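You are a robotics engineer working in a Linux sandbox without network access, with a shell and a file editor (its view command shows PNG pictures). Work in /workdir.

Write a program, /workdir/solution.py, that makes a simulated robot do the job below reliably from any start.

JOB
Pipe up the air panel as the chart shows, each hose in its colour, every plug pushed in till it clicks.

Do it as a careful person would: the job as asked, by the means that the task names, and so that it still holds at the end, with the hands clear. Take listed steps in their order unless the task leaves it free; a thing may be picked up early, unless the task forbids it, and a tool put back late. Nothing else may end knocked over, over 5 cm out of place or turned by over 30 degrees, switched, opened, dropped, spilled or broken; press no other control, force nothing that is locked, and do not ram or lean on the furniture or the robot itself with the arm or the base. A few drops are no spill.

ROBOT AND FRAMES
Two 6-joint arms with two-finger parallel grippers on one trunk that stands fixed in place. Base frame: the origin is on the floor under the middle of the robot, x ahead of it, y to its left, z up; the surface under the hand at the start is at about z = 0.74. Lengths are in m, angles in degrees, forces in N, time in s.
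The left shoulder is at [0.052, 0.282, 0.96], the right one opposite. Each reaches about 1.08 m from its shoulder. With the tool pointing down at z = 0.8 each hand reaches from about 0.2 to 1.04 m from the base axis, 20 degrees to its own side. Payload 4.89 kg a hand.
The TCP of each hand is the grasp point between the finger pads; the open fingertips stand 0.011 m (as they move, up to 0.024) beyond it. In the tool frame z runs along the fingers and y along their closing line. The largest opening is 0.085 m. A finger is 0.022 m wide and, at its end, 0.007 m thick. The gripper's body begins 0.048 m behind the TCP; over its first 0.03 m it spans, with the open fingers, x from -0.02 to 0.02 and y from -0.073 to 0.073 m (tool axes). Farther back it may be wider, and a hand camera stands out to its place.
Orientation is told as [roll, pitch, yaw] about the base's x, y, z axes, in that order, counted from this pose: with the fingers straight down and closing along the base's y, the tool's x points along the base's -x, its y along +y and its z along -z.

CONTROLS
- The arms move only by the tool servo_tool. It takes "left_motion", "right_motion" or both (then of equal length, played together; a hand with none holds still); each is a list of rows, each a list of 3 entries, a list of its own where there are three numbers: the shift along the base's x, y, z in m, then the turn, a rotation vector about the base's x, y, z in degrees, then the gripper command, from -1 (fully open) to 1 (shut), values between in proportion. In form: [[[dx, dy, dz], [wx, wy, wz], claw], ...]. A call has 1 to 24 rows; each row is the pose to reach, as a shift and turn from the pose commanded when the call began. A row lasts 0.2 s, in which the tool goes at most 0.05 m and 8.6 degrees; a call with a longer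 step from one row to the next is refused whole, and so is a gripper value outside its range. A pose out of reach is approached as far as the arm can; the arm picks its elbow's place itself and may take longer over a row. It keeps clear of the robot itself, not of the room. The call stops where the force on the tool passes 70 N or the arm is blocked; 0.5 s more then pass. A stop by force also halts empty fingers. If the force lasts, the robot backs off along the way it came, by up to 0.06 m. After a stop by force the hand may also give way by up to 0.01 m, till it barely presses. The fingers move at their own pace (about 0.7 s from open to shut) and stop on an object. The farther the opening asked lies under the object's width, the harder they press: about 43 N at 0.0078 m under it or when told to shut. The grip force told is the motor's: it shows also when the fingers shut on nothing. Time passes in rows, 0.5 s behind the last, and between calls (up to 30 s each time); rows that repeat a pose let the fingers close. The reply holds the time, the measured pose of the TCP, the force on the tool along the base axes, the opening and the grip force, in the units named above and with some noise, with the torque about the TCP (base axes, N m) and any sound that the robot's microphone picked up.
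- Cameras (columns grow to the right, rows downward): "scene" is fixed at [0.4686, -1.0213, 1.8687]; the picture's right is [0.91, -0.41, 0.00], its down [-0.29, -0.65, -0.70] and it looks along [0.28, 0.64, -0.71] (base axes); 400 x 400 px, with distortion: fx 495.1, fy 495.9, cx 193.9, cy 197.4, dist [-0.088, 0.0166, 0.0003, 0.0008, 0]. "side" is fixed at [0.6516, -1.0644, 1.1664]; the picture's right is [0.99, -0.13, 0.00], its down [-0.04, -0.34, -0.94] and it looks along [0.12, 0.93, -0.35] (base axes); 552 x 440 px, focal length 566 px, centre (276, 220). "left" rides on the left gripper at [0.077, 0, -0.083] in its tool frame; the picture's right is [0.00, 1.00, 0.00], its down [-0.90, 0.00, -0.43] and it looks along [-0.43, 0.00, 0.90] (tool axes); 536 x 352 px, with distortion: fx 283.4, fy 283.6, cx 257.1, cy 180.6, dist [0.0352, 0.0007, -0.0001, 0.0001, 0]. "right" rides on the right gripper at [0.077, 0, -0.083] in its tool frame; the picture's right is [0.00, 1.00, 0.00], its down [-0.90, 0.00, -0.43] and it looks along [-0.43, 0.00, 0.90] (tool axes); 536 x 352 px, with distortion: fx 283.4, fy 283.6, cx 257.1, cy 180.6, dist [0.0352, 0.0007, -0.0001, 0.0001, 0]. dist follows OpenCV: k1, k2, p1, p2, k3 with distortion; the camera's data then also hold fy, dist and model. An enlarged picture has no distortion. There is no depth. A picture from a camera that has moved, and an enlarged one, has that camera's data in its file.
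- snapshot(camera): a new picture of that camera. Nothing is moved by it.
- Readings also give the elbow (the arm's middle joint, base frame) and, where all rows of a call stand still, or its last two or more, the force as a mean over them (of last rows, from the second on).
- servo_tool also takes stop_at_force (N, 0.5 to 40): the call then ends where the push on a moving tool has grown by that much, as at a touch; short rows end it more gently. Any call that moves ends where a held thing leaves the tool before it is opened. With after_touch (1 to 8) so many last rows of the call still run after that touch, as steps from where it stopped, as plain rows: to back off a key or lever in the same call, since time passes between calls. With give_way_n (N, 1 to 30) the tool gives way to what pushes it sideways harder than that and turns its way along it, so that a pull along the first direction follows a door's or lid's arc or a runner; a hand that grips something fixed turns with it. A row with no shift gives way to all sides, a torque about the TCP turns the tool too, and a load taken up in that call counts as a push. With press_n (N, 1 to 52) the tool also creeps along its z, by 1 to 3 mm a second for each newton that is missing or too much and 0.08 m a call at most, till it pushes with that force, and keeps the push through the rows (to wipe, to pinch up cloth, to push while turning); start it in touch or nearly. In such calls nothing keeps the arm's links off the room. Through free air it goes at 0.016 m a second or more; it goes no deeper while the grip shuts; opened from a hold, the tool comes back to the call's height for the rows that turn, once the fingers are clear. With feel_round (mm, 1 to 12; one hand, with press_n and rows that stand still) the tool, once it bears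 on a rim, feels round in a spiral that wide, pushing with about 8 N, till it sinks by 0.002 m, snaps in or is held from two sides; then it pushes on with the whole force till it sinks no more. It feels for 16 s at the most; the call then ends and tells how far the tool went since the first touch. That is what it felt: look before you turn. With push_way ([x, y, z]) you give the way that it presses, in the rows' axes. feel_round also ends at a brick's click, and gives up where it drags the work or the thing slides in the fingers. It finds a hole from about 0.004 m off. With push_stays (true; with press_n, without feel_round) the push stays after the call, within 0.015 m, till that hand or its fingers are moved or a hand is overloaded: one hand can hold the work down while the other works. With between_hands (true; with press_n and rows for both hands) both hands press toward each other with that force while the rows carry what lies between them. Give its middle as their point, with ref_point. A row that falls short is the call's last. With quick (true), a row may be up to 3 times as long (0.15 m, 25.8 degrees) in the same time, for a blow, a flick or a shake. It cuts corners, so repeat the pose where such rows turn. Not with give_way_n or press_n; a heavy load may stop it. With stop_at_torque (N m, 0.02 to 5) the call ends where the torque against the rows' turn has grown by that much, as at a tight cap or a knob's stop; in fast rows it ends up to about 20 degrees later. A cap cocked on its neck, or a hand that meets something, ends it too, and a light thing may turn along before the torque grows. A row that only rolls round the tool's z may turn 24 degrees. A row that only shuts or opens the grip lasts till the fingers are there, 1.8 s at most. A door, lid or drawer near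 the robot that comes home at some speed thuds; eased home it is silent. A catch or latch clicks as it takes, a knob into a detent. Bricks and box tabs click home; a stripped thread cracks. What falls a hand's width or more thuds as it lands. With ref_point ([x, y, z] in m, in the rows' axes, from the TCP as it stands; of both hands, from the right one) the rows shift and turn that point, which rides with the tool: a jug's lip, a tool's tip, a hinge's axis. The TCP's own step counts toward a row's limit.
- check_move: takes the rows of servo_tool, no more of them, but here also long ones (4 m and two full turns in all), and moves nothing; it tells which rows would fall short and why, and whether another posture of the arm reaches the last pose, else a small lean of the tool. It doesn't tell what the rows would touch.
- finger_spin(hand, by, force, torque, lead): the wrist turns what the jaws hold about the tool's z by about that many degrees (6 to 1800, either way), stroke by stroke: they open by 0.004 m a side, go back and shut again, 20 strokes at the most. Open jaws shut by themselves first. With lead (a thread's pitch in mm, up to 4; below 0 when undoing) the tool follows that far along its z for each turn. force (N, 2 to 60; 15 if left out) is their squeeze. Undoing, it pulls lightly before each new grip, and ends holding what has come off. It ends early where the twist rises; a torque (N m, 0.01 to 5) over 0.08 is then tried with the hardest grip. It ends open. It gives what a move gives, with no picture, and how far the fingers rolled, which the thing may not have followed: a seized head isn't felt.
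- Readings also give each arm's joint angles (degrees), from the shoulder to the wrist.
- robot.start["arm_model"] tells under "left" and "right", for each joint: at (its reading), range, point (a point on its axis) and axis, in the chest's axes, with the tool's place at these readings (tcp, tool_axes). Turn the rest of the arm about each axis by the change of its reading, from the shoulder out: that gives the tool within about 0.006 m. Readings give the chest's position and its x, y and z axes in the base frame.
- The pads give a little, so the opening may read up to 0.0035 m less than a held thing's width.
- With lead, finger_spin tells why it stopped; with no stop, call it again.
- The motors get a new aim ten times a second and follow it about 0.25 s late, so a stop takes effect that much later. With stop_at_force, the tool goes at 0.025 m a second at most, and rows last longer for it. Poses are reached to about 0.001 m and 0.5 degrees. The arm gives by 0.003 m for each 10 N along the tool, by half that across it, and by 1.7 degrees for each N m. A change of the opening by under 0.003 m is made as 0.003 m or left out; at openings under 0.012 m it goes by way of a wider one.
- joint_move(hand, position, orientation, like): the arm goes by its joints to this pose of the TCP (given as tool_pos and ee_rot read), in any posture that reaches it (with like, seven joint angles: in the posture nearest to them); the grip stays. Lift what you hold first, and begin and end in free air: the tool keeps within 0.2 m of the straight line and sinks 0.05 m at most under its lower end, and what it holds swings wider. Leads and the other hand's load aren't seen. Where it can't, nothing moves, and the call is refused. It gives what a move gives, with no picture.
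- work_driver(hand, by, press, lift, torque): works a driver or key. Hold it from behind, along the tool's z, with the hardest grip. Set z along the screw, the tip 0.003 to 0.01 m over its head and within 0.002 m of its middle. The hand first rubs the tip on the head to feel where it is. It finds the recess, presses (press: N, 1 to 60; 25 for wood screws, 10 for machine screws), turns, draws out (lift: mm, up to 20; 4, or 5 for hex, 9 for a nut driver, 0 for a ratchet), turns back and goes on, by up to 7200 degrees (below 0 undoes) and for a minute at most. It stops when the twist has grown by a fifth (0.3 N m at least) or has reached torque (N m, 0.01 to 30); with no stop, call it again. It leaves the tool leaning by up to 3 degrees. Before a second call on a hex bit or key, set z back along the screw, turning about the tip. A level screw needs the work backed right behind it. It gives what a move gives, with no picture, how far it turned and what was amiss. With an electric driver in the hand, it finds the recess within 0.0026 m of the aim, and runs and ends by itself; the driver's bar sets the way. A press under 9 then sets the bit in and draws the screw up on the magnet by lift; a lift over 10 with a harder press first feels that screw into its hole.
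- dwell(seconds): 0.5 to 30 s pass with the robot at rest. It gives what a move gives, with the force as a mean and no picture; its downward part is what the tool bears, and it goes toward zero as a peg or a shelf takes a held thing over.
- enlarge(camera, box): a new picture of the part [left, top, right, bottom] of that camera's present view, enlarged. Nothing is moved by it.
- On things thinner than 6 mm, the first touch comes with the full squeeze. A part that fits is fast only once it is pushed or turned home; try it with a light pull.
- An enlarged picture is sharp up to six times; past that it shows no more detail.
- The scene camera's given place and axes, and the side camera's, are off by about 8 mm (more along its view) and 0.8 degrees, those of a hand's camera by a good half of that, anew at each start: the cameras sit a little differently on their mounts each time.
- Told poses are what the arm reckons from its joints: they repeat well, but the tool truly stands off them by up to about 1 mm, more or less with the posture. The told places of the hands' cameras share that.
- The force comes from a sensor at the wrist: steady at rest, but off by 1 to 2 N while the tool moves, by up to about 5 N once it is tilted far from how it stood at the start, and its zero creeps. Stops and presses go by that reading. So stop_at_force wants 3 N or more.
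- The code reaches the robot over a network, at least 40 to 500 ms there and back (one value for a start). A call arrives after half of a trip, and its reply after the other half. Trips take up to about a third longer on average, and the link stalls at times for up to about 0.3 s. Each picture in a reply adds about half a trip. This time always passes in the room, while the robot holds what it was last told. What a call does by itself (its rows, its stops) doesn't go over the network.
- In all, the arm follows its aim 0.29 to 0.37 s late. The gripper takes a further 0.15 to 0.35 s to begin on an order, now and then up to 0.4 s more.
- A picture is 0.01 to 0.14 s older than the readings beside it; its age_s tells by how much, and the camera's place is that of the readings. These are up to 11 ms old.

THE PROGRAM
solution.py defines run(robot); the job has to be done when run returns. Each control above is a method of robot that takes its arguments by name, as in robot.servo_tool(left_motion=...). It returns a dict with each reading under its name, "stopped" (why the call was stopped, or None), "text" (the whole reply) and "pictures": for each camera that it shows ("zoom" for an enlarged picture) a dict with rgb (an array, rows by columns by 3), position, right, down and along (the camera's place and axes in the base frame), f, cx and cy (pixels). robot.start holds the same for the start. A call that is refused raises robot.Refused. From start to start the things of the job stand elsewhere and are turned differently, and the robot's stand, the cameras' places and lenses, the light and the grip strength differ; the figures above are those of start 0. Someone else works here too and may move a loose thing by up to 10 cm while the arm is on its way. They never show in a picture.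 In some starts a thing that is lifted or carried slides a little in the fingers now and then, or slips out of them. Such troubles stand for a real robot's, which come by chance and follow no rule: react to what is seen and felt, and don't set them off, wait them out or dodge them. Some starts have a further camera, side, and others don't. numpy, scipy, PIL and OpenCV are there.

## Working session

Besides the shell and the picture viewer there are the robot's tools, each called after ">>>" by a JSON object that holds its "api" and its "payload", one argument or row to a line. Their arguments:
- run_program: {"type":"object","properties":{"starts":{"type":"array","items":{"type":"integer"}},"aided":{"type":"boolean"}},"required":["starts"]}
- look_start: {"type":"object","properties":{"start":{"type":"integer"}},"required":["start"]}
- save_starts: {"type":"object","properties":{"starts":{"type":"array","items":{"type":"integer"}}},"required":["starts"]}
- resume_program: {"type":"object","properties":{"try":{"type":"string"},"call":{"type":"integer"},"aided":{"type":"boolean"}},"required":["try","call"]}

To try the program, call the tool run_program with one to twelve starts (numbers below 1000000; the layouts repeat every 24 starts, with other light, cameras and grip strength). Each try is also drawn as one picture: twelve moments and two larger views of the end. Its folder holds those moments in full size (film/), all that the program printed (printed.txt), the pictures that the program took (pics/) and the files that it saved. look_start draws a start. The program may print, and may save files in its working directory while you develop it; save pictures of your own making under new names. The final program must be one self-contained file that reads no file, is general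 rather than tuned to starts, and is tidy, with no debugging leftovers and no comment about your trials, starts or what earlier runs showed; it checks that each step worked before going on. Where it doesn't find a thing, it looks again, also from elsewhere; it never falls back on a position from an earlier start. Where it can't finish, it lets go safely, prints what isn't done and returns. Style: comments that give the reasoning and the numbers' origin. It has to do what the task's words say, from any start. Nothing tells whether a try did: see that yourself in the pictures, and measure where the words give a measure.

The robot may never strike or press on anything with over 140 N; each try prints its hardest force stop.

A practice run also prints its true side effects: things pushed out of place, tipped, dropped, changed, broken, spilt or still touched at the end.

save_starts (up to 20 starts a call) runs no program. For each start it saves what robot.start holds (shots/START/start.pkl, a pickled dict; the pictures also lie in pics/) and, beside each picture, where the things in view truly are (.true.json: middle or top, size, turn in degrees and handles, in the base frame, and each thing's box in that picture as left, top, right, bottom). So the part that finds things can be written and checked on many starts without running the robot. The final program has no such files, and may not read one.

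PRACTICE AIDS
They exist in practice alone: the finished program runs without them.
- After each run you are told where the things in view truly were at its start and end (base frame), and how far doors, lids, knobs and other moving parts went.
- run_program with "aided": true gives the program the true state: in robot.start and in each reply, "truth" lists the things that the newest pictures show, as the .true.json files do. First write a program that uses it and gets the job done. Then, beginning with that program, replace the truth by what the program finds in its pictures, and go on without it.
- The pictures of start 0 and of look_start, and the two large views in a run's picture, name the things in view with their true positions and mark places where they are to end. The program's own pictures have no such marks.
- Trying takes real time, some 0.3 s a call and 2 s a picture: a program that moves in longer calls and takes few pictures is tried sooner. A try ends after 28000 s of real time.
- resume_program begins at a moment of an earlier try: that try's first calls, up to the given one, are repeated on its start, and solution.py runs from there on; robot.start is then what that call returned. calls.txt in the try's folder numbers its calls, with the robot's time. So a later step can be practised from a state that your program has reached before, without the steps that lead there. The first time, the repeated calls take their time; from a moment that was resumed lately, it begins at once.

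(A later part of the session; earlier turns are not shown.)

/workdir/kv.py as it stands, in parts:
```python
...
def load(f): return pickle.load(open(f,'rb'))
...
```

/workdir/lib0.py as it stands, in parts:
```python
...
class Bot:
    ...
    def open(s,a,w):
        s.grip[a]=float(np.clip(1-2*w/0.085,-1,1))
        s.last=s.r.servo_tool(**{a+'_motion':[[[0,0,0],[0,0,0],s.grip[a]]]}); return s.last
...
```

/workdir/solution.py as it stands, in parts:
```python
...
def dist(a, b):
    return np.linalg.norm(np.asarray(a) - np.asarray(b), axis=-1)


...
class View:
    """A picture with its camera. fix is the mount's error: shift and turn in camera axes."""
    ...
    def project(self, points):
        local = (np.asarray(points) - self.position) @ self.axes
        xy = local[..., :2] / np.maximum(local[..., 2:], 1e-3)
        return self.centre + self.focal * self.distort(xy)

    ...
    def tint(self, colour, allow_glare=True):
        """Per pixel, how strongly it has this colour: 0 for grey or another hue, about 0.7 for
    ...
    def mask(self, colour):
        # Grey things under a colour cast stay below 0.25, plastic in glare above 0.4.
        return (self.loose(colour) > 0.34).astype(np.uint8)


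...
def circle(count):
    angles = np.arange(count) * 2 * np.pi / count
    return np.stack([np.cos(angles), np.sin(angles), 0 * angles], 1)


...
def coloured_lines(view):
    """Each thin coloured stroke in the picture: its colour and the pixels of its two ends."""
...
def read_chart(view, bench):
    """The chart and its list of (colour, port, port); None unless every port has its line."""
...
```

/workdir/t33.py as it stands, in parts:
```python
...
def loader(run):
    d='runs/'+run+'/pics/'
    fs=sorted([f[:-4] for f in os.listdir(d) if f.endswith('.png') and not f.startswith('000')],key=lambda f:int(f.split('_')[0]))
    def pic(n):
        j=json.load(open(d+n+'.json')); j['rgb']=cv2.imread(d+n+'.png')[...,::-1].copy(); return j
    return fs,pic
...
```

>>> {"api": "run_program", "payload": {
  "starts": [720,723,724,728,729,731,732,733,734,735,739,740]
}}

```text
start 720: the program ran to its end; ended at 827 s after 372 calls; force stops 0; side effects: none; picture: runs/060_start720/film.png
truly, at the start (base frame, m): blue air hose middle [0.857, 0.149, 0.743]; blue plug middle [0.852, -0.018, 0.746], turned -173.0 degrees; blue plug middle [0.862, 0.317, 0.746], turned -173.0 degrees; green air hose middle [0.886, 0.074, 0.743]; green plug middle [0.864, -0.092, 0.746], turned 180.0 degrees; green plug middle [0.908, 0.241, 0.746], turned 179.0 degrees; orange air hose middle [0.961, 0.16, 0.743]; orange plug middle [0.925, -0.005, 0.746], turned 178.0 degrees; orange plug middle [0.996, 0.324, 0.746], turned 177.0 degrees; blue air hose middle [0.904, -0.317, 0.744]; blue plug middle [0.902, -0.149, 0.746], turned -155.0 degrees; blue plug middle [0.907, -0.485, 0.746], turned 176.0 degrees; green air hose middle [0.95, -0.377, 0.743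]; green plug middle [0.954, -0.209, 0.746], turned 179.0 degrees; green plug middle [0.947, -0.545, 0.746], turned 179.0 degrees; orange air hose middle [0.905, -0.29, 0.743]
truly, at the end (base frame, m): blue air hose middle [0.682, -0.002, 0.86]; blue plug middle [0.665, -0.077, 0.8], turned 151.0 degrees; blue plug middle [0.665, 0.007, 0.8], turned 0.0 degrees; green air hose middle [0.727, -0.014, 0.866]; green plug middle [0.77, -0.015, 0.8], turned 45.0 degrees; green plug middle [0.665, 0.05, 0.8], turned -2.0 degrees; orange air hose middle [0.738, 0.094, 0.883]; orange plug middle [0.77, 0.12, 0.8], turned 30.0 degrees; orange plug middle [0.665, 0.093, 0.8], turned 0.0 degrees; blue air hose middle [0.682, -0.199, 0.857]; blue plug middle [0.665, -0.123, 0.8], turned 39.0 degrees; blue plug middle [0.665, -0.207, 0.8], turned -179.0 degrees; green air hose middle [0.729, -0.19, 0.868]; green plug middle [0.77, -0.185, 0.8], turned 151.0 degrees; green plug middle [0.665, -0.25, 0.8], turned -180.0 degrees; orange air hose middle [0.734, -0.265, 0.881]
the chart could not be read; trying again
All plugs clicked and were seen to be home.

start 723: the program ran to its end; ended at 738 s after 374 calls; force stops 0; side effects: none; picture: runs/060_start723/film.png
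truly, at the start (base frame, m): blue air hose middle [0.899, 0.153, 0.743]; blue plug middle [0.905, -0.015, 0.746], turned -162.0 degrees; blue plug middle [0.897, 0.321, 0.746], turned -162.0 degrees; green air hose middle [0.911, 0.086, 0.744]; green plug middle [0.954, -0.076, 0.746], turned 177.0 degrees; green plug middle [0.858, 0.245, 0.746], turned -145.0 degrees; orange air hose middle [0.979, 0.15, 0.743]; orange plug middle [0.99, -0.018, 0.746], turned -166.0 degrees; orange plug middle [0.968, 0.317, 0.746], turned -167.0 degrees; blue air hose middle [0.914, -0.401, 0.743]; blue plug middle [0.934, -0.234, 0.746], turned -178.0 degrees; blue plug middle [0.893, -0.567, 0.746], turned -178.0 degrees; green air hose middle [0.976, -0.402, 0.743]; green plug middle [0.976, -0.234, 0.746], turned -168.0 degrees; green plug middle [0.975, -0.57, 0.746], turned -170.0 degrees; orange air hose middle [1.008, -0.271, 0.743]
truly, at the end (base frame, m): blue air hose middle [0.733, -0.008, 0.849]; blue plug middle [0.715, -0.077, 0.8], turned 92.0 degrees; blue plug middle [0.715, 0.007, 0.8], turned 0.0 degrees; green air hose middle [0.773, -0.013, 0.872]; green plug middle [0.715, 0.05, 0.8], turned -179.0 degrees; green plug middle [0.82, -0.015, 0.8], turned -121.0 degrees; orange air hose middle [0.787, 0.104, 0.887]; orange plug middle [0.82, 0.12, 0.8], turned 30.0 degrees; orange plug middle [0.715, 0.093, 0.8], turned 13.0 degrees; blue air hose middle [0.733, -0.198, 0.857]; blue plug middle [0.715, -0.123, 0.8], turned 36.0 degrees; blue plug middle [0.715, -0.207, 0.8], turned -178.0 degrees; green air hose middle [0.779, -0.189, 0.866]; green plug middle [0.82, -0.185, 0.8], turned 149.0 degrees; green plug middle [0.715, -0.25, 0.8], turned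 -179.0 degrees; orange air hose middle [0.785, -0.277, 0.886]
orange hose B-IN: the plug is not where it was seen
All plugs clicked and were seen to be home.

start 724: the program ran to its end; ended at 849 s after 405 calls; force stops 0; side effects: none; picture: runs/060_start724/film.png
truly, at the start (base frame, m): blue air hose middle [0.901, 0.007, 0.743]; blue plug middle [0.885, -0.16, 0.746], turned 178.0 degrees; blue plug middle [0.92, 0.174, 0.746], turned 176.0 degrees; green air hose middle [0.886, 0.063, 0.743]; green plug middle [0.867, -0.103, 0.746], turned 171.0 degrees; green plug middle [0.894, 0.231, 0.746], turned -179.0 degrees; orange air hose middle [1.001, 0.065, 0.743]; orange plug middle [0.959, -0.098, 0.746], turned 175.0 degrees; orange plug middle [1.043, 0.228, 0.746], turned 175.0 degrees; blue air hose middle [0.983, -0.341, 0.743]; blue plug middle [0.978, -0.174, 0.746], turned -166.0 degrees; blue plug middle [0.984, -0.508, 0.746], turned -161.0 degrees; green air hose middle [1.0, -0.386, 0.744]; green plug middle [0.952, -0.225, 0.747], turned -70.0 degrees; green plug middle [1.013, -0.552, 0.746], turned 177.0 degrees; orange air hose middle [0.945, -0.339, 0.743]
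truly, at the end (base frame, m): blue air hose middle [0.681, -0.055, 0.847]; blue plug middle [0.665, -0.043, 0.8], turned -179.0 degrees; blue plug middle [0.665, -0.127, 0.8], turned -53.0 degrees; green air hose middle [0.726, -0.055, 0.879]; green plug middle [0.77, -0.065, 0.8], turned 41.0 degrees; green plug middle [0.665, 0.0, 0.8], turned 0.0 degrees; orange air hose middle [0.735, 0.045, 0.885]; orange plug middle [0.77, 0.07, 0.8], turned 20.0 degrees; orange plug middle [0.665, 0.043, 0.8], turned 1.0 degrees; blue air hose middle [0.682, -0.249, 0.859]; blue plug middle [0.665, -0.173, 0.8], turned 37.0 degrees; blue plug middle [0.665, -0.257, 0.8], turned -180.0 degrees; green air hose middle [0.736, -0.25, 0.873]; green plug middle [0.77, -0.235, 0.8], turned 150.0 degrees; green plug middle [0.665, -0.3, 0.8], turned -179.0 degrees; orange air hose middle [0.733, -0.316, 0.882]
orange hose B-IN: the plug is not where it was seen
The orange hose is hard to get at; raking it in
orange hose B-IN: there is no room to rake the hose in
All plugs clicked and were seen to be home.

start 728: the program ran to its end; ended at 736 s after 394 calls; force stops 0; side effects: none; picture: runs/060_start728/film.png
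truly, at the start (base frame, m): blue air hose middle [0.901, 0.093, 0.743]; blue plug middle [0.899, -0.074, 0.746], turned -173.0 degrees; blue plug middle [0.903, 0.261, 0.746], turned -172.0 degrees; green air hose middle [0.932, 0.159, 0.743]; green plug middle [0.955, -0.007, 0.746], turned -165.0 degrees; green plug middle [0.91, 0.326, 0.746], turned -166.0 degrees; orange air hose middle [0.991, 0.099, 0.743]; orange plug middle [0.989, -0.069, 0.746], turned -171.0 degrees; orange plug middle [0.994, 0.267, 0.746], turned -172.0 degrees; blue air hose middle [0.948, -0.336, 0.743]; blue plug middle [0.948, -0.168, 0.746], turned 45.0 degrees; blue plug middle [0.948, -0.504, 0.746], turned -169.0 degrees; green air hose middle [1.032, -0.305, 0.743]; green plug middle [1.007, -0.139, 0.746], turned -160.0 degrees; green plug middle [1.057, -0.471, 0.746], turned -161.0 degrees; orange air hose middle [0.933, -0.282, 0.743]
truly, at the end (base frame, m): blue air hose middle [0.726, 0.001, 0.85]; blue plug middle [0.715, 0.007, 0.8], turned -149.0 degrees; blue plug middle [0.715, -0.077, 0.8], turned -29.0 degrees; green air hose middle [0.776, -0.002, 0.883]; green plug middle [0.82, -0.015, 0.8], turned 46.0 degrees; green plug middle [0.715, 0.05, 0.8], turned 0.0 degrees; orange air hose middle [0.787, 0.093, 0.884]; orange plug middle [0.82, 0.12, 0.8], turned 31.0 degrees; orange plug middle [0.715, 0.093, 0.8], turned 1.0 degrees; blue air hose middle [0.73, -0.199, 0.848]; blue plug middle [0.715, -0.123, 0.8], turned 22.0 degrees; blue plug middle [0.715, -0.207, 0.8], turned 180.0 degrees; green air hose middle [0.781, -0.205, 0.885]; green plug middle [0.82, -0.185, 0.8], turned 149.0 degrees; green plug middle [0.715, -0.25, 0.801], turned 178.0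 degrees; orange air hose middle [0.784, -0.27, 0.885]
green hose A-OUT: the plug is not where it was seen
green hose A-OUT: the plug is not where it was seen
All plugs clicked and were seen to be home.

start 729: the program ran to its end; ended at 967 s after 496 calls; force stops 0; side effects: none; picture: runs/060_start729/film.png
truly, at the start (base frame, m): blue air hose middle [1.008, 0.012, 0.743]; blue plug middle [1.0, -0.156, 0.746], turned 172.0 degrees; blue plug middle [1.014, 0.18, 0.746], turned 174.0 degrees; green air hose middle [0.918, 0.04, 0.743]; green plug middle [0.915, -0.124, 0.746], turned 171.0 degrees; green plug middle [0.874, 0.201, 0.746], turned -153.0 degrees; orange air hose middle [1.033, 0.084, 0.744]; orange plug middle [1.038, -0.084, 0.746], turned 6.0 degrees; orange plug middle [1.05, 0.251, 0.746], turned 174.0 degrees; blue air hose middle [1.054, -0.329, 0.743]; blue plug middle [1.06, -0.161, 0.746], turned -173.0 degrees; blue plug middle [1.047, -0.497, 0.746], turned -173.0 degrees; green air hose middle [0.967, -0.403, 0.743]; green plug middle [0.967, -0.235, 0.746], turned -168.0 degrees; green plug middle [0.967, -0.571, 0.746], turned -170.0 degrees; orange air hose middle [0.891, -0.358, 0.743]
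truly, at the end (base frame, m): blue air hose middle [0.75, -0.087, 0.835]; blue plug middle [0.715, -0.127, 0.8], turned 151.0 degrees; blue plug middle [0.715, -0.043, 0.8], turned 1.0 degrees; green air hose middle [0.77, -0.06, 0.826]; green plug middle [0.715, 0.0, 0.8], turned 91.0 degrees; green plug middle [0.82, -0.065, 0.8], turned -169.0 degrees; orange air hose middle [0.788, 0.04, 0.883]; orange plug middle [0.82, 0.07, 0.8], turned 88.0 degrees; orange plug middle [0.715, 0.043, 0.8], turned -30.0 degrees; blue air hose middle [0.717, -0.243, 0.856]; blue plug middle [0.715, -0.173, 0.8], turned 41.0 degrees; blue plug middle [0.715, -0.257, 0.8], turned 89.0 degrees; green air hose middle [0.781, -0.251, 0.882]; green plug middle [0.82, -0.235, 0.8], turned 149.0 degrees; green plug middle [0.715, -0.3, 0.8], turned -179.0 degrees; orange air hose middle [0.788, -0.332, 0.886]
blue hose P-AIR: the plug has slid so that it can't be pushed home
blue hose P-AIR: the left arm was stopped: stopped in row 4 (left hand): the held thing left the tool; the commanded pose is now the measured one
green hose A-OUT: the plug has slid so that it can't be pushed home
All plugs clicked and were seen to be home.

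start 731: the program ran to its end; ended at 828 s after 425 calls; force stops 0; side effects: none; picture: runs/060_start731/film.png
truly, at the start (base frame, m): blue air hose middle [0.86, 0.078, 0.743]; blue plug middle [0.867, -0.09, 0.746], turned -175.0 degrees; blue plug middle [0.852, 0.246, 0.746], turned -175.0 degrees; green air hose middle [0.873, 0.166, 0.743]; green plug middle [0.886, -0.002, 0.746], turned -176.0 degrees; green plug middle [0.859, 0.333, 0.746], turned -175.0 degrees; orange air hose middle [0.941, 0.103, 0.743]; orange plug middle [0.919, -0.064, 0.746], turned -178.0 degrees; orange plug middle [0.962, 0.269, 0.746], turned -178.0 degrees; blue air hose middle [0.896, -0.383, 0.743]; blue plug middle [0.901, -0.215, 0.746], turned -173.0 degrees; blue plug middle [0.891, -0.551, 0.746], turned -172.0 degrees; green air hose middle [0.912, -0.304, 0.743]; green plug middle [0.909, -0.136, 0.746], turned -167.0 degrees; green plug middle [0.915, -0.472, 0.746], turned -169.0 degrees; orange air hose middle [0.855, -0.313, 0.743]
truly, at the end (base frame, m): blue air hose middle [0.68, -0.001, 0.848]; blue plug middle [0.665, -0.077, 0.8], turned -150.0 degrees; blue plug middle [0.665, 0.007, 0.8], turned -67.0 degrees; green air hose middle [0.729, 0.002, 0.884]; green plug middle [0.77, -0.015, 0.8], turned 2.0 degrees; green plug middle [0.665, 0.05, 0.8], turned -10.0 degrees; orange air hose middle [0.734, 0.08, 0.879]; orange plug middle [0.665, 0.093, 0.8], turned 150.0 degrees; orange plug middle [0.77, 0.12, 0.8], turned -150.0 degrees; blue air hose middle [0.68, -0.198, 0.86]; blue plug middle [0.665, -0.123, 0.8], turned 35.0 degrees; blue plug middle [0.665, -0.207, 0.8], turned 179.0 degrees; green air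 hose middle [0.735, -0.199, 0.873]; green plug middle [0.77, -0.185, 0.8], turned 149.0 degrees; green plug middle [0.665, -0.25, 0.8], turned 179.0 degrees; orange air hose middle [0.735, -0.276, 0.886]
blue hose P-AIR: the left arm was stopped: stopped in row 6 (left hand): the held thing left the tool; the commanded pose is now the measured one
blue hose P-AIR: the left arm was stopped: stopped in row 7 (left hand): the held thing left the tool; the commanded pose is now the measured one
blue hose P-AIR: the left arm was stopped: stopped in row 6 (left hand): the held thing left the tool; the commanded pose is now the measured one
blue hose P-AIR: the plug can't be reached
All plugs clicked and were seen to be home.

start 732: the program ran to its end; ended at 821 s after 354 calls; force stops 0; side effects: none; picture: runs/060_start732/film.png
truly, at the start (base frame, m): blue air hose middle [0.842, 0.112, 0.743]; blue plug middle [0.857, -0.055, 0.746], turned -167.0 degrees; blue plug middle [0.827, 0.279, 0.746], turned -166.0 degrees; green air hose middle [0.91, 0.062, 0.743]; green plug middle [0.936, -0.104, 0.746], turned -164.0 degrees; green plug middle [0.885, 0.228, 0.746], turned -165.0 degrees; orange air hose middle [0.926, 0.205, 0.743]; orange plug middle [0.985, 0.047, 0.746], turned -150.0 degrees; orange plug middle [0.868, 0.362, 0.746], turned -151.0 degrees; blue air hose middle [0.9, -0.311, 0.743]; blue plug middle [0.897, -0.143, 0.746], turned -170.0 degrees; blue plug middle [0.902, -0.479, 0.746], turned -170.0 degrees; green air hose middle [0.988, -0.353, 0.743]; green plug middle [0.948, -0.19, 0.746], turned -154.0 degrees; green plug middle [1.028, -0.516, 0.746], turned -156.0 degrees; orange air hose middle [0.862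, -0.293, 0.743]
truly, at the end (base frame, m): blue air hose middle [0.676, -0.071, 0.825]; blue plug middle [0.665, -0.077, 0.8], turned 149.0 degrees; blue plug middle [0.665, 0.007, 0.8], turned -1.0 degrees; green air hose middle [0.722, -0.013, 0.873]; green plug middle [0.77, -0.015, 0.8], turned 61.0 degrees; green plug middle [0.665, 0.05, 0.8], turned 2.0 degrees; orange air hose middle [0.737, 0.094, 0.884]; orange plug middle [0.77, 0.12, 0.8], turned 29.0 degrees; orange plug middle [0.665, 0.093, 0.8], turned -2.0 degrees; blue air hose middle [0.683, -0.197, 0.859]; blue plug middle [0.665, -0.123, 0.8], turned 41.0 degrees; blue plug middle [0.665, -0.207, 0.8], turned -177.0 degrees; green air hose middle [0.735, -0.196, 0.871]; green plug middle [0.77, -0.185, 0.8], turned 150.0 degrees; green plug middle [0.665, -0.25, 0.8], turned -179.0 degrees; orange air hose middle [0.734, -0.274, 0.886]
All plugs clicked and were seen to be home.

start 733: the program ran to its end; ended at 711 s after 347 calls; force stops 0; side effects: none; picture: runs/060_start733/film.png
truly, at the start (base frame, m): blue air hose middle [0.866, 0.07, 0.743]; blue plug middle [0.854, -0.098, 0.746], turned -176.0 degrees; blue plug middle [0.878, 0.237, 0.746], turned -175.0 degrees; green air hose middle [0.918, 0.07, 0.743]; green plug middle [0.925, -0.098, 0.746], turned -170.0 degrees; green plug middle [0.911, 0.238, 0.746], turned -171.0 degrees; orange air hose middle [0.968, 0.124, 0.743]; orange plug middle [0.948, -0.043, 0.746], turned -177.0 degrees; orange plug middle [0.987, 0.291, 0.746], turned -178.0 degrees; blue air hose middle [0.896, -0.34, 0.743]; blue plug middle [0.901, -0.172, 0.746], turned -173.0 degrees; blue plug middle [0.89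, -0.508, 0.746], turned -173.0 degrees; green air hose middle [0.917, -0.394, 0.743]; green plug middle [0.925, -0.226, 0.746], turned -171.0 degrees; green plug middle [0.91, -0.562, 0.746], turned -172.0 degrees; orange air hose middle [0.837, -0.336, 0.743]
truly, at the end (base frame, m): blue air hose middle [0.685, -0.004, 0.855]; blue plug middle [0.665, -0.077, 0.8], turned 150.0 degrees; blue plug middle [0.665, 0.007, 0.8], turned 0.0 degrees; green air hose middle [0.722, -0.018, 0.855]; green plug middle [0.77, -0.015, 0.8], turned 90.0 degrees; green plug middle [0.665, 0.05, 0.8], turned 2.0 degrees; orange air hose middle [0.736, 0.11, 0.887]; orange plug middle [0.77, 0.12, 0.8], turned 31.0 degrees; orange plug middle [0.665, 0.093, 0.8], turned 27.0 degrees; blue air hose middle [0.681, -0.196, 0.861]; blue plug middle [0.665, -0.207, 0.8], turned -1.0 degrees; blue plug middle [0.665, -0.123, 0.8], turned -139.0 degrees; green air hose middle [0.736, -0.198, 0.873]; green plug middle [0.77, -0.185, 0.8], turned 149.0 degrees; green plug middle [0.665, -0.25, 0.8], turned -179.0 degrees; orange air hose middle [0.735, -0.265, 0.881]
All plugs clicked and were seen to be home.

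start 734: the program ran to its end; ended at 785 s after 350 calls; force stops 0; side effects: none; picture: runs/060_start734/film.png
truly, at the start (base frame, m): blue air hose middle [0.952, 0.173, 0.744]; blue plug middle [0.997, 0.013, 0.746], turned -171.0 degrees; blue plug middle [0.912, 0.335, 0.746], turned -153.0 degrees; green air hose middle [0.932, 0.164, 0.743]; green plug middle [0.887, 0.002, 0.747], turned 74.0 degrees; green plug middle [0.97, 0.327, 0.746], turned 168.0 degrees; orange air hose middle [1.011, 0.266, 0.743]; orange plug middle [0.993, 0.099, 0.746], turned -176.0 degrees; orange plug middle [1.029, 0.433, 0.746], turned -177.0 degrees; blue air hose middle [0.952, -0.276, 0.743]; blue plug middle [0.946, -0.108, 0.746], turned -169.0 degrees; blue plug middle [0.958, -0.444, 0.746], turned -169.0 degrees; green air hose middle [1.023, -0.216, 0.743]; green plug middle [1.013, -0.049, 0.746], turned -165.0 degrees; green plug middle [1.034, -0.384, 0.746], turned -166.0 degrees; orange air hose middle [0.917, -0.112, 0.744]
truly, at the end (base frame, m): blue air hose middle [0.75, 0.081, 0.862]; blue plug middle [0.715, 0.023, 0.8], turned 151.0 degrees; blue plug middle [0.715, 0.107, 0.8], turned 0.0 degrees; green air hose middle [0.776, 0.092, 0.877]; green plug middle [0.82, 0.085, 0.8], turned 57.0 degrees; green plug middle [0.715, 0.15, 0.8], turned 1.0 degrees; orange air hose middle [0.788, 0.196, 0.884]; orange plug middle [0.82, 0.22, 0.8], turned 31.0 degrees; orange plug middle [0.715, 0.193, 0.8], turned 0.0 degrees; blue air hose middle [0.731, -0.099, 0.858]; blue plug middle [0.715, -0.023, 0.8], turned 34.0 degrees; blue plug middle [0.715, -0.107, 0.8], turned 180.0 degrees; green air hose middle [0.779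, -0.09, 0.867]; green plug middle [0.82, -0.085, 0.8], turned 149.0 degrees; green plug middle [0.715, -0.15, 0.8], turned 152.0 degrees; orange air hose middle [0.784, -0.163, 0.88]
All plugs clicked and were seen to be home.

start 735: the program ran to its end; ended at 721 s after 346 calls; force stops 0; side effects: none; picture: runs/060_start735/film.png
truly, at the start (base frame, m): blue air hose middle [0.832, 0.18, 0.743]; blue plug middle [0.853, 0.014, 0.746], turned -165.0 degrees; blue plug middle [0.81, 0.347, 0.746], turned -164.0 degrees; green air hose middle [0.884, 0.202, 0.743]; green plug middle [0.915, 0.037, 0.746], turned -162.0 degrees; green plug middle [0.853, 0.367, 0.746], turned -163.0 degrees; orange air hose middle [0.952, 0.137, 0.743]; orange plug middle [0.925, -0.029, 0.746], turned -179.0 degrees; orange plug middle [0.978, 0.303, 0.746], turned -180.0 degrees; blue air hose middle [0.906, -0.333, 0.743]; blue plug middle [0.898, -0.166, 0.746], turned -167.0 degrees; blue plug middle [0.908, -0.501, 0.746], turned -169.0 degrees; green air hose middle [0.869, -0.401, 0.743]; green plug middle [0.872, -0.233, 0.746], turned 177.0 degrees; green plug middle [0.865, -0.569, 0.746], turned 180.0 degrees; orange air hose middle [0.909, -0.324, 0.747]
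truly, at the end (base frame, m): blue air hose middle [0.68, -0.005, 0.863]; blue plug middle [0.665, -0.077, 0.8], turned 126.0 degrees; blue plug middle [0.665, 0.007, 0.8], turned -1.0 degrees; green air hose middle [0.74, 0.005, 0.877]; green plug middle [0.77, -0.015, 0.8], turned 30.0 degrees; green plug middle [0.665, 0.05, 0.8], turned 0.0 degrees; orange air hose middle [0.737, 0.099, 0.886]; orange plug middle [0.77, 0.12, 0.8], turned 30.0 degrees; orange plug middle [0.665, 0.093, 0.8], turned 1.0 degrees; blue air hose middle [0.685, -0.198, 0.854]; blue plug middle [0.665, -0.123, 0.8], turned 33.0 degrees; blue plug middle [0.665, -0.207, 0.8], turned -179.0 degrees; green air hose middle [0.727, -0.193, 0.854]; green plug middle [0.77, -0.185, 0.8], turned 90.0 degrees; green plug middle [0.665, -0.25, 0.8], turned 151.0 degrees; orange air hose middle [0.734, -0.261, 0.88]
All plugs clicked and were seen to be home.

start 739: the program ran to its end; ended at 914 s after 382 calls; force stops 0; side effects: none; picture: runs/060_start739/film.png
truly, at the start (base frame, m): blue air hose middle [0.848, 0.106, 0.743]; blue plug middle [0.853, -0.062, 0.746], turned -170.0 degrees; blue plug middle [0.843, 0.274, 0.746], turned -170.0 degrees; green air hose middle [0.838, 0.028, 0.743]; green plug middle [0.844, -0.14, 0.746], turned -171.0 degrees; green plug middle [0.833, 0.196, 0.746], turned -172.0 degrees; orange air hose middle [0.917, 0.051, 0.743]; orange plug middle [0.89, -0.114, 0.746], turned -180.0 degrees; orange plug middle [0.945, 0.217, 0.746], turned 180.0 degrees; blue air hose middle [0.83, -0.442, 0.743]; blue plug middle [0.892, -0.286, 0.746], turned 164.0 degrees; blue plug middle [0.768, -0.598, 0.746], turned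 162.0 degrees; green air hose middle [0.95, -0.432, 0.743]; green plug middle [0.936, -0.265, 0.746], turned -163.0 degrees; green plug middle [0.965, -0.6, 0.746], turned -165.0 degrees; orange air hose middle [0.911, -0.382, 0.743]
truly, at the end (base frame, m): blue air hose middle [0.674, -0.049, 0.846]; blue plug middle [0.665, -0.127, 0.8], turned 150.0 degrees; blue plug middle [0.665, -0.043, 0.8], turned -12.0 degrees; green air hose middle [0.729, -0.049, 0.882]; green plug middle [0.77, -0.065, 0.8], turned 34.0 degrees; green plug middle [0.665, 0.0, 0.8], turned 8.0 degrees; orange air hose middle [0.738, 0.043, 0.884]; orange plug middle [0.77, 0.07, 0.8], turned 60.0 degrees; orange plug middle [0.665, 0.043, 0.8], turned 4.0 degrees; blue air hose middle [0.688, -0.245, 0.858]; blue plug middle [0.665, -0.257, 0.8], turned -2.0 degrees; blue plug middle [0.665, -0.173, 0.8], turned -160.0 degrees; green air hose middle [0.73, -0.264, 0.869]; green plug middle [0.77, -0.235, 0.8], turned 150.0 degrees; green plug middle [0.665, -0.3, 0.8], turned 180.0 degrees; orange air hose middle [0.735, -0.323, 0.885]
All plugs clicked and were seen to be home.

start 740: the program ran to its end; ended at 763 s after 374 calls; force stops 0; side effects: none; picture: runs/060_start740/film.png
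truly, at the start (base frame, m): blue air hose middle [0.911, 0.197, 0.743]; blue plug middle [0.906, 0.029, 0.746], turned -174.0 degrees; blue plug middle [0.917, 0.365, 0.746], turned -173.0 degrees; green air hose middle [0.952, 0.198, 0.743]; green plug middle [0.948, 0.03, 0.746], turned -174.0 degrees; green plug middle [0.955, 0.366, 0.746], turned -175.0 degrees; orange air hose middle [1.015, 0.097, 0.743]; orange plug middle [0.958, -0.061, 0.746], turned 170.0 degrees; orange plug middle [1.073, 0.255, 0.746], turned 169.0 degrees; blue air hose middle [0.883, -0.374, 0.744]; blue plug middle [0.931, -0.213, 0.747], turned -108.0 degrees; blue plug middle [0.836, -0.535, 0.746], turned 168.0 degrees; green air hose middle [1.004, -0.291, 0.743]; green plug middle [0.979, -0.125, 0.746], turned -160.0 degrees; green plug middle [1.029, -0.457, 0.746], turned -161.0 degrees; orange air hose middle [0.918, -0.23, 0.743]
truly, at the end (base frame, m): blue air hose middle [0.747, 0.036, 0.861]; blue plug middle [0.715, -0.027, 0.8], turned 150.0 degrees; blue plug middle [0.715, 0.057, 0.8], turned -1.0 degrees; green air hose middle [0.78, 0.055, 0.885]; green plug middle [0.82, 0.035, 0.8], turned 30.0 degrees; green plug middle [0.715, 0.1, 0.8], turned -1.0 degrees; orange air hose middle [0.789, 0.141, 0.881]; orange plug middle [0.82, 0.17, 0.8], turned 59.0 degrees; orange plug middle [0.715, 0.143, 0.8], turned 1.0 degrees; blue air hose middle [0.731, -0.149, 0.856]; blue plug middle [0.715, -0.073, 0.8], turned 39.0 degrees; blue plug middle [0.715, -0.157, 0.8], turned 179.0 degrees; green air hose middle [0.784, -0.162, 0.873]; green plug middle [0.82, -0.135, 0.8], turned 179.0 degrees; green plug middle [0.715, -0.2, 0.8], turned 174.0 degrees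; orange air hose middle [0.784, -0.212, 0.879]
The orange hose is hard to get at; raking it in
All plugs clicked and were seen to be home.
```

```bash
cd /workdir; cat > t53.py <<'E'
import json,os,sys,numpy as np,cv2
A={720:(.665,-.25),723:(.715,-.25),724:(.665,-.3),728:(.715,-.25),729:(.715,-.3),731:(.665,-.25),732:(.665,-.25),733:(.665,-.25),734:(.715,-.15),735:(.665,-.25),739:(.665,-.3),740:(.715,-.2)}
ims=[]
for s,(x,y) in A.items():
    d=f'runs/060_start{s}/pics/'
    fs=sorted([f[:-5] for f in os.listdir(d) if f.endswith('zoom.json')],key=lambda f:-int(f.split('_')[0]))
    for name,p in (('B',(x,y-.043,.806)),('IN',(x+.105,y-.03,.806))):
        for f in fs:
            j=json.load(open(d+f+'.json')); r=np.array(p)-j['position']; z=r@j['along']
            u,v=j['cx']+j['f']*(r@j['right'])/z,j['cy']+j['f']*(r@j['down'])/z
            im=cv2.imread(d+f+'.png') if 0.1<z<0.4 and abs(u-268)<60 and abs(v-176)<60 else None
            if im is not None:
                im=cv2.resize(im[::-1,::-1][20:340,168:368],(150,240),interpolation=cv2.INTER_AREA).copy()
                cv2.putText(im,f'{s} {name} {f[:3]}/{fs[0][:3]}',(2,234),0,0.42,(0,255,255),1); ims.append(im); break
        else: print('none',s,name); ims.append(np.zeros((240,150,3),np.uint8))
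cv2.imwrite('tmp/m.png',np.vstack([np.hstack(ims[i:i+8]) for i in range(0,24,8)]))
E
python3 t53.py
```

```text
(no output)
```

View /workdir/tmp/m.png

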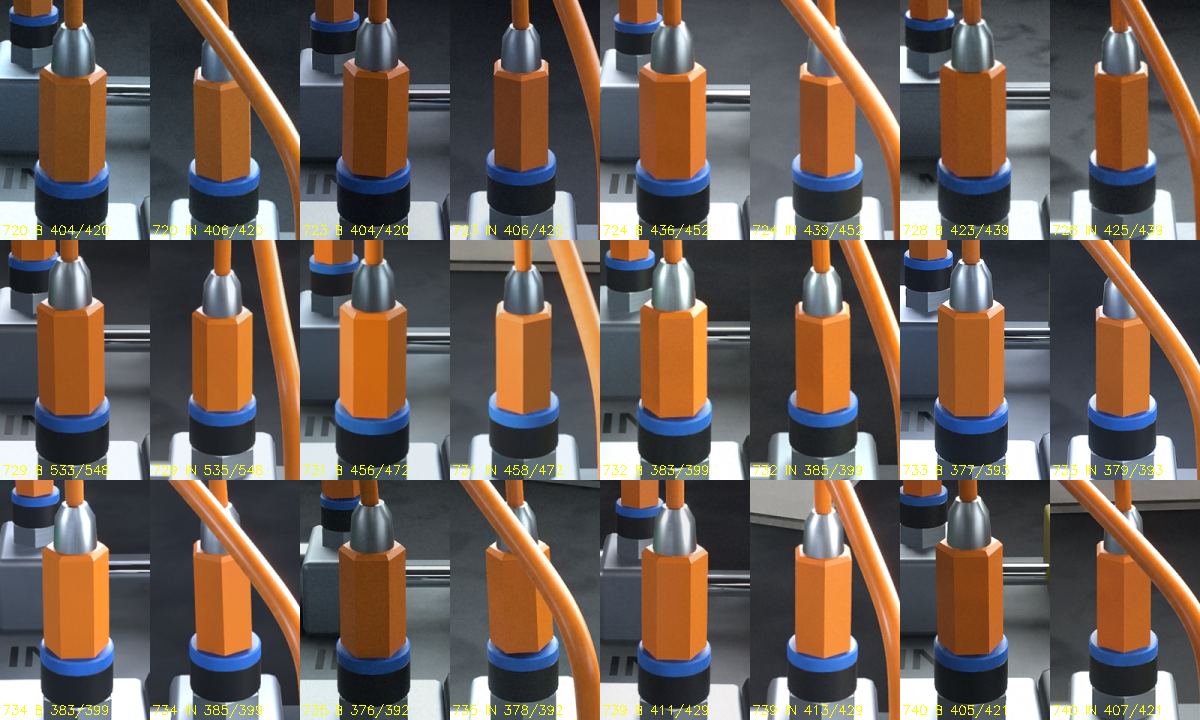

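```bash
cd /workdir; cat > t54.py <<'E'
import json,os,numpy as np,cv2,importlib.util
from t33 import loader
sp=importlib.util.spec_from_file_location('S','solution.py'); S=importlib.util.module_from_spec(sp); sp.loader.exec_module(S)
ims=[]
for s in (720,723,724,728,729,731,732,733,734,735,739,740):
    fs,pic=loader(f'060_start{s}')
    for n,f in enumerate(fs[5:25]):
        p=pic(f); v=S.View(p); r=S.read_chart(v,0.74)
        if r:
            m=sum(v.mask(c).astype(int) for c in S.HUES)
            c=v.project(r[0].origin+[0,0,0.05]); print(s,f,r[1]==first[1] if ims else r[1],r[0].origin.round(2),round(r[0].yaw))
            if not ims: first=r
            im=np.ascontiguousarray(cv2.resize(p['rgb'][::-1,::-1,::-1],(400,263),interpolation=cv2.INTER_AREA)); cv2.putText(im,f'{s} {f}',(2,258),0,0.45,(0,255,255),1); ims.append(im); break
cv2.imwrite('tmp/m.png',np.vstack([np.hstack(ims[i:i+3]) for i in range(0,12,3)]))
E
python3 t54.py; sed -n '/^class Chart/,/^class Plug/p' solution.py
```

```text
720 048_right [('blue', (-1, 'AIR'), (-1, 'P')), ('blue', (1, 'P'), (1, 'AIR')), ('green', (-1, 'OUT'), (-1, 'A')), ('green', (1, 'OUT'), (1, 'A')), ('orange', (-1, 'IN'), (-1, 'B')), ('orange', (1, 'IN'), (1, 'B'))] [ 1.03 -0.15  0.74] 7
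723 016_right False [ 1.08 -0.    0.74] -11
724 016_right False [ 1.07 -0.2   0.74] -4
728 016_right False [ 1.11 -0.18  0.74] 17
729 016_right False [ 1.12 -0.24  0.74] -3
731 016_right False [ 1.   -0.21  0.74] -2
732 016_right False [ 1.03 -0.22  0.74] 6
733 016_right False [ 1.06 -0.13  0.74] 8
734 016_right False [ 1.1  -0.01  0.74] 14
735 017_right False [ 1.07 -0.2   0.74] -19
739 016_right False [ 1.05 -0.13  0.74] -19
740 016_right False [ 1.04 -0.14  0.74] 3
class Chart:
    """Where the chart stands: the middle of its lower edge and its yaw.

    It is an A3 board that leans back, and shows the panel from above with the front edge down.
    """
    WIDTH, HEIGHT, LEAN = 0.424, 0.303, 30
    # Each port's dot on the board: off it, to the left of the middle, up from the lower edge.
    DOTS = np.array([[0, 0.731 * v, 0.099 + 1.045 * u] for u, v in PORTS.values()])

    def __init__(self, origin, yaw):
        self.origin, self.yaw = np.array(origin, float), yaw
        self.axes = turn(UP, yaw) @ turn([0, 1, 0], self.LEAN)

    def at(self, points):
        return self.origin + np.asarray(points) @ self.axes.T

    def outline(self):
        half = self.WIDTH / 2
        return self.at([[0, -half, 0], [0, half, 0], [0, half, self.HEIGHT], [0, -half, self.HEIGHT]])


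def coloured_lines(view):
    """Each thin coloured stroke in the picture: its colour and the pixels of its two ends."""
    lines = []
    for colour in HUES:
        # Taking off the local ground keeps a colour cast on the paper from counting.
        tint = view.tint(colour, allow_glare=False)
        stroke = cv2.morphologyEx(tint, cv2.MORPH_TOPHAT, np.ones((17, 17))) > 0.17
        for contour in cv2.findContours(stroke.astype(np.uint8), cv2.RETR_EXTERNAL, cv2.CHAIN_APPROX_NONE)[0]:
            hull = cv2.convexHull(contour)[:, 0].astype(float)
            spans = dist(hull[:, None], hull)
            if spans.max() > 0.035 * view.focal[0] and cv2.contourArea(contour) > 8:
                lines.append((colour, hull[list(np.unravel_index(spans.argmax(), spans.shape))]))
    return lines


def read_chart(view, bench):
    """The chart and its list of (colour, port, port); None unless every port has its line."""
    lines = coloured_lines(view)
    if len(lines) < len(PORTS) // 2:
        return None
    ends = np.concatenate([pixels for _, pixels in lines])
    canvas = np.ones(view.rgb.shape[:2], np.uint8)
    canvas[ends[:, 1].astype(int), ends[:, 0].astype(int)] = 0
    nearness = np.clip(1 - cv2.distanceTransform(canvas, cv2.DIST_L2, 3) / (0.035 * view.focal[0]), 0, 1)
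    places = np.array([[x, y, bench] for x in np.arange(0.8, 1.45, 0.012)
                       for y in np.arange(-0.6, 0.6, 0.012)])
    guesses = []
    for yaw in range(-45, 46, 5):
        score = sample(nearness, view.project(places[:, None] + Chart([0, 0, 0], yaw).at(Chart.DOTS))).sum(1)
        guesses.append((score.max(), *places[score.argmax(), :2], yaw))

    def misses(x):
        """From each dot to each end of a line, in m on the board."""
        dots = Chart([x[0], x[1], bench], x[2]).at(Chart.DOTS)
        return (view.project(dots)[:, None] - ends) / view.scale(dots)[:, None, None]

    def residuals(x):
        offsets = misses(x)
        return offsets[np.arange(len(offsets)), np.linalg.norm(offsets, axis=2).argmin(1)].ravel()

    x = least_squares(residuals, max(guesses)[1:], loss="soft_l1", f_scale=0.004, x_scale=[0.01, 0.01, 3]).x
    gaps = np.linalg.norm(misses(x), axis=2).T.reshape(len(lines), 2, -1)
    keys = list(PORTS)
    # Dots are 31 mm apart at the least, so an end within 13 mm of one is beyond doubt.
    wiring = [(colour, *(keys[k] for k in gap.argmin(1)))
              for (colour, _), gap in zip(lines, gaps) if gap.min(1).max() < 0.013]
    if sorted(key for _, *pair in wiring for key in pair) != sorted(keys):
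        return None
    return Chart([x[0], x[1], bench], x[2]), wiring


# ---------------------------------------------------------------------------------------------
# Finding and measuring plugs
# ---------------------------------------------------------------------------------------------

class Plug:
```

View /workdir/tmp/m.png

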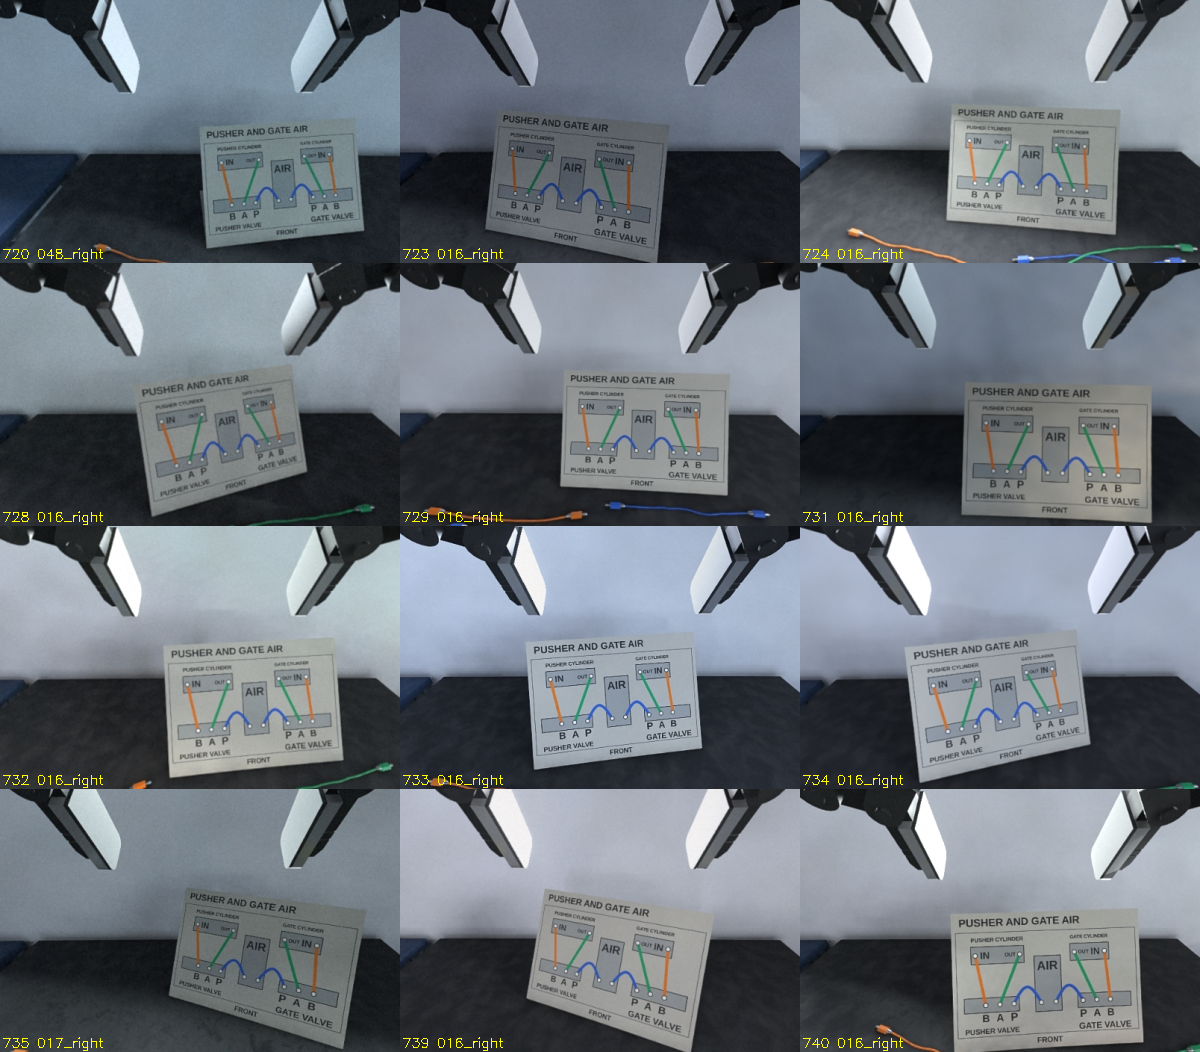

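```bash
cd /workdir; sed -n '/def tint/,/def mask/p' solution.py; sed -n '/def mask/,/^$/p' solution.py; grep -n "^HUES" -A3 solution.py; cat > t55.py <<'E'
import json,os,numpy as np,cv2,importlib.util
from t33 import loader
sp=importlib.util.spec_from_file_location('S','solution.py'); S=importlib.util.module_from_spec(sp); sp.loader.exec_module(S)
fs,pic=loader('060_start720'); ims=[]
for f in fs[5:9]:
    p=pic(f); v=S.View(p); im=p['rgb'][...,::-1].copy()
    L=S.coloured_lines(v); print(f,[(c,round(float(S.dist(*e)))) for c,e in L])
    for c,e in L:
        for q in e: cv2.circle(im,tuple(q.astype(int)),3,(0,0,255),1)
    t=np.dstack([v.tint(c,allow_glare=False) for c in ('blue','green','orange')])
    ims.append(np.hstack([cv2.resize(im[::-1,::-1],(536,352)),cv2.resize((np.clip(t*2,0,1)*255).astype(np.uint8)[::-1,::-1],(536,352))]))
cv2.imwrite('tmp/m.png',np.vstack(ims[:2]))
E
python3 t55.py
```

```text
    def tint(self, colour, allow_glare=True):
        """Per pixel, how strongly it has this colour: 0 for grey or another hue, about 0.7 for
        the plastic, in sun or shade alike."""
        if (colour, allow_glare) not in self.tints:
            rgb = cv2.GaussianBlur(self.rgb.astype(np.float32), (0, 0), 0.7)
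            hue = cv2.cvtColor(rgb, cv2.COLOR_RGB2HSV)[..., 0]
            top = rgb.max(2)
            # Near the top of the camera's range a colour pales to about half, and its hue
            # drifts by some 10 degrees. Once red is at the very top, orange goes on to yellow.
            glare = np.clip((top - 200) / 45, 0, 1) * allow_glare
            low, high = HUES[colour]
            high = high + 14 * glare * (top > 248) * (colour == "orange")
            gate = np.clip((np.minimum(hue - low, high - hue) + 11 * glare) / 6 + 0.5, 0, 1)
            purity = (top - rgb.min(2)) / (top + 18)    # 18 mutes dark grain
            self.tints[colour, allow_glare] = gate * np.minimum(purity * (1 + 0.7 * glare), 0.8)
        return self.tints[colour, allow_glare]

    def blueness(self):
        return cv2.GaussianBlur(self.rgb[..., 2].astype(np.float32) - self.rgb[..., 0], (0, 0), 0.7)

    def loose(self, colour):
        """The tint, less the parts that are marked as showing something else of that colour."""
        return self.tint(colour) * ~np.asarray(self.hidden[colour])

    def mask(self, colour):
    def mask(self, colour):
        # Grey things under a colour cast stay below 0.25, plastic in glare above 0.4.
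        return (self.loose(colour) > 0.34).astype(np.uint8)

70:HUES = {"blue": (198, 248), "green": (118, 184), "orange": (8, 38)}
71-
72-UP = np.array([0.0, 0.0, 1.0])
73-
016_right [('blue', 22), ('blue', 13), ('blue', 23), ('blue', 14), ('blue', 64), ('blue', 10), ('blue', 68), ('blue', 27), ('blue', 20), ('blue', 15), ('blue', 30), ('blue', 12), ('blue', 11), ('blue', 15), ('blue', 20), ('blue', 12), ('blue', 21), ('blue', 14), ('blue', 18), ('blue', 12), ('blue', 17), ('blue', 55), ('blue', 59), ('blue', 40), ('blue', 17), ('blue', 26), ('blue', 40), ('blue', 11), ('blue', 17), ('blue', 10), ('blue', 23), ('blue', 53), ('blue', 18), ('blue', 13), ('blue', 15), ('blue', 15), ('blue', 28), ('blue', 11), ('blue', 14), ('blue', 76), ('blue', 23), ('blue', 62), ('blue', 16), ('blue', 69), ('blue', 12), ('green', 60), ('green', 64), ('orange', 54), ('orange', 58), ('orange', 22), ('orange', 25)]
017_zoom [('blue', 17), ('blue', 29), ('blue', 23), ('blue', 17), ('blue', 22), ('blue', 18), ('blue', 36), ('blue', 27), ('blue', 26), ('blue', 17), ('blue', 18), ('blue', 18), ('blue', 78), ('blue', 34), ('blue', 35), ('blue', 38), ('blue', 84), ('blue', 17), ('blue', 21), ('blue', 17), ('blue', 73), ('blue', 16), ('blue', 18), ('blue', 38), ('blue', 18), ('blue', 32), ('blue', 18), ('blue', 144), ('blue', 32), ('blue', 26), ('blue', 41), ('blue', 42), ('blue', 20), ('blue', 17), ('blue', 35), ('blue', 23), ('blue', 62), ('blue', 21), ('blue', 22), ('green', 93), ('green', 99), ('orange', 83), ('orange', 90)]
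020_right [('blue', 15), ('blue', 25), ('blue', 73), ('blue', 55), ('blue', 89), ('blue', 18), ('blue', 43), ('blue', 25), ('blue', 11), ('blue', 17), ('blue', 27), ('blue', 17), ('blue', 16), ('blue', 13), ('blue', 30), ('blue', 46), ('blue', 12), ('blue', 10), ('blue', 18), ('blue', 23), ('blue', 11), ('blue', 24), ('blue', 49), ('blue', 15), ('blue', 43), ('blue', 13), ('blue', 11), ('blue', 17), ('blue', 12), ('blue', 25), ('blue', 11), ('blue', 13), ('blue', 29), ('blue', 30), ('blue', 15), ('blue', 14), ('blue', 81), ('blue', 10), ('blue', 173), ('blue', 11), ('blue', 11), ('green', 55), ('green', 60), ('green', 15), ('orange', 49), ('orange', 53), ('orange', 38)]
021_zoom [('blue', 22), ('blue', 23), ('blue', 17), ('blue', 33), ('blue', 82), ('blue', 26), ('blue', 22), ('blue', 19), ('blue', 30), ('blue', 73), ('blue', 41), ('blue', 41), ('blue', 31), ('blue', 88), ('blue', 46), ('green', 92), ('green', 97), ('orange', 81), ('orange', 88)]
```

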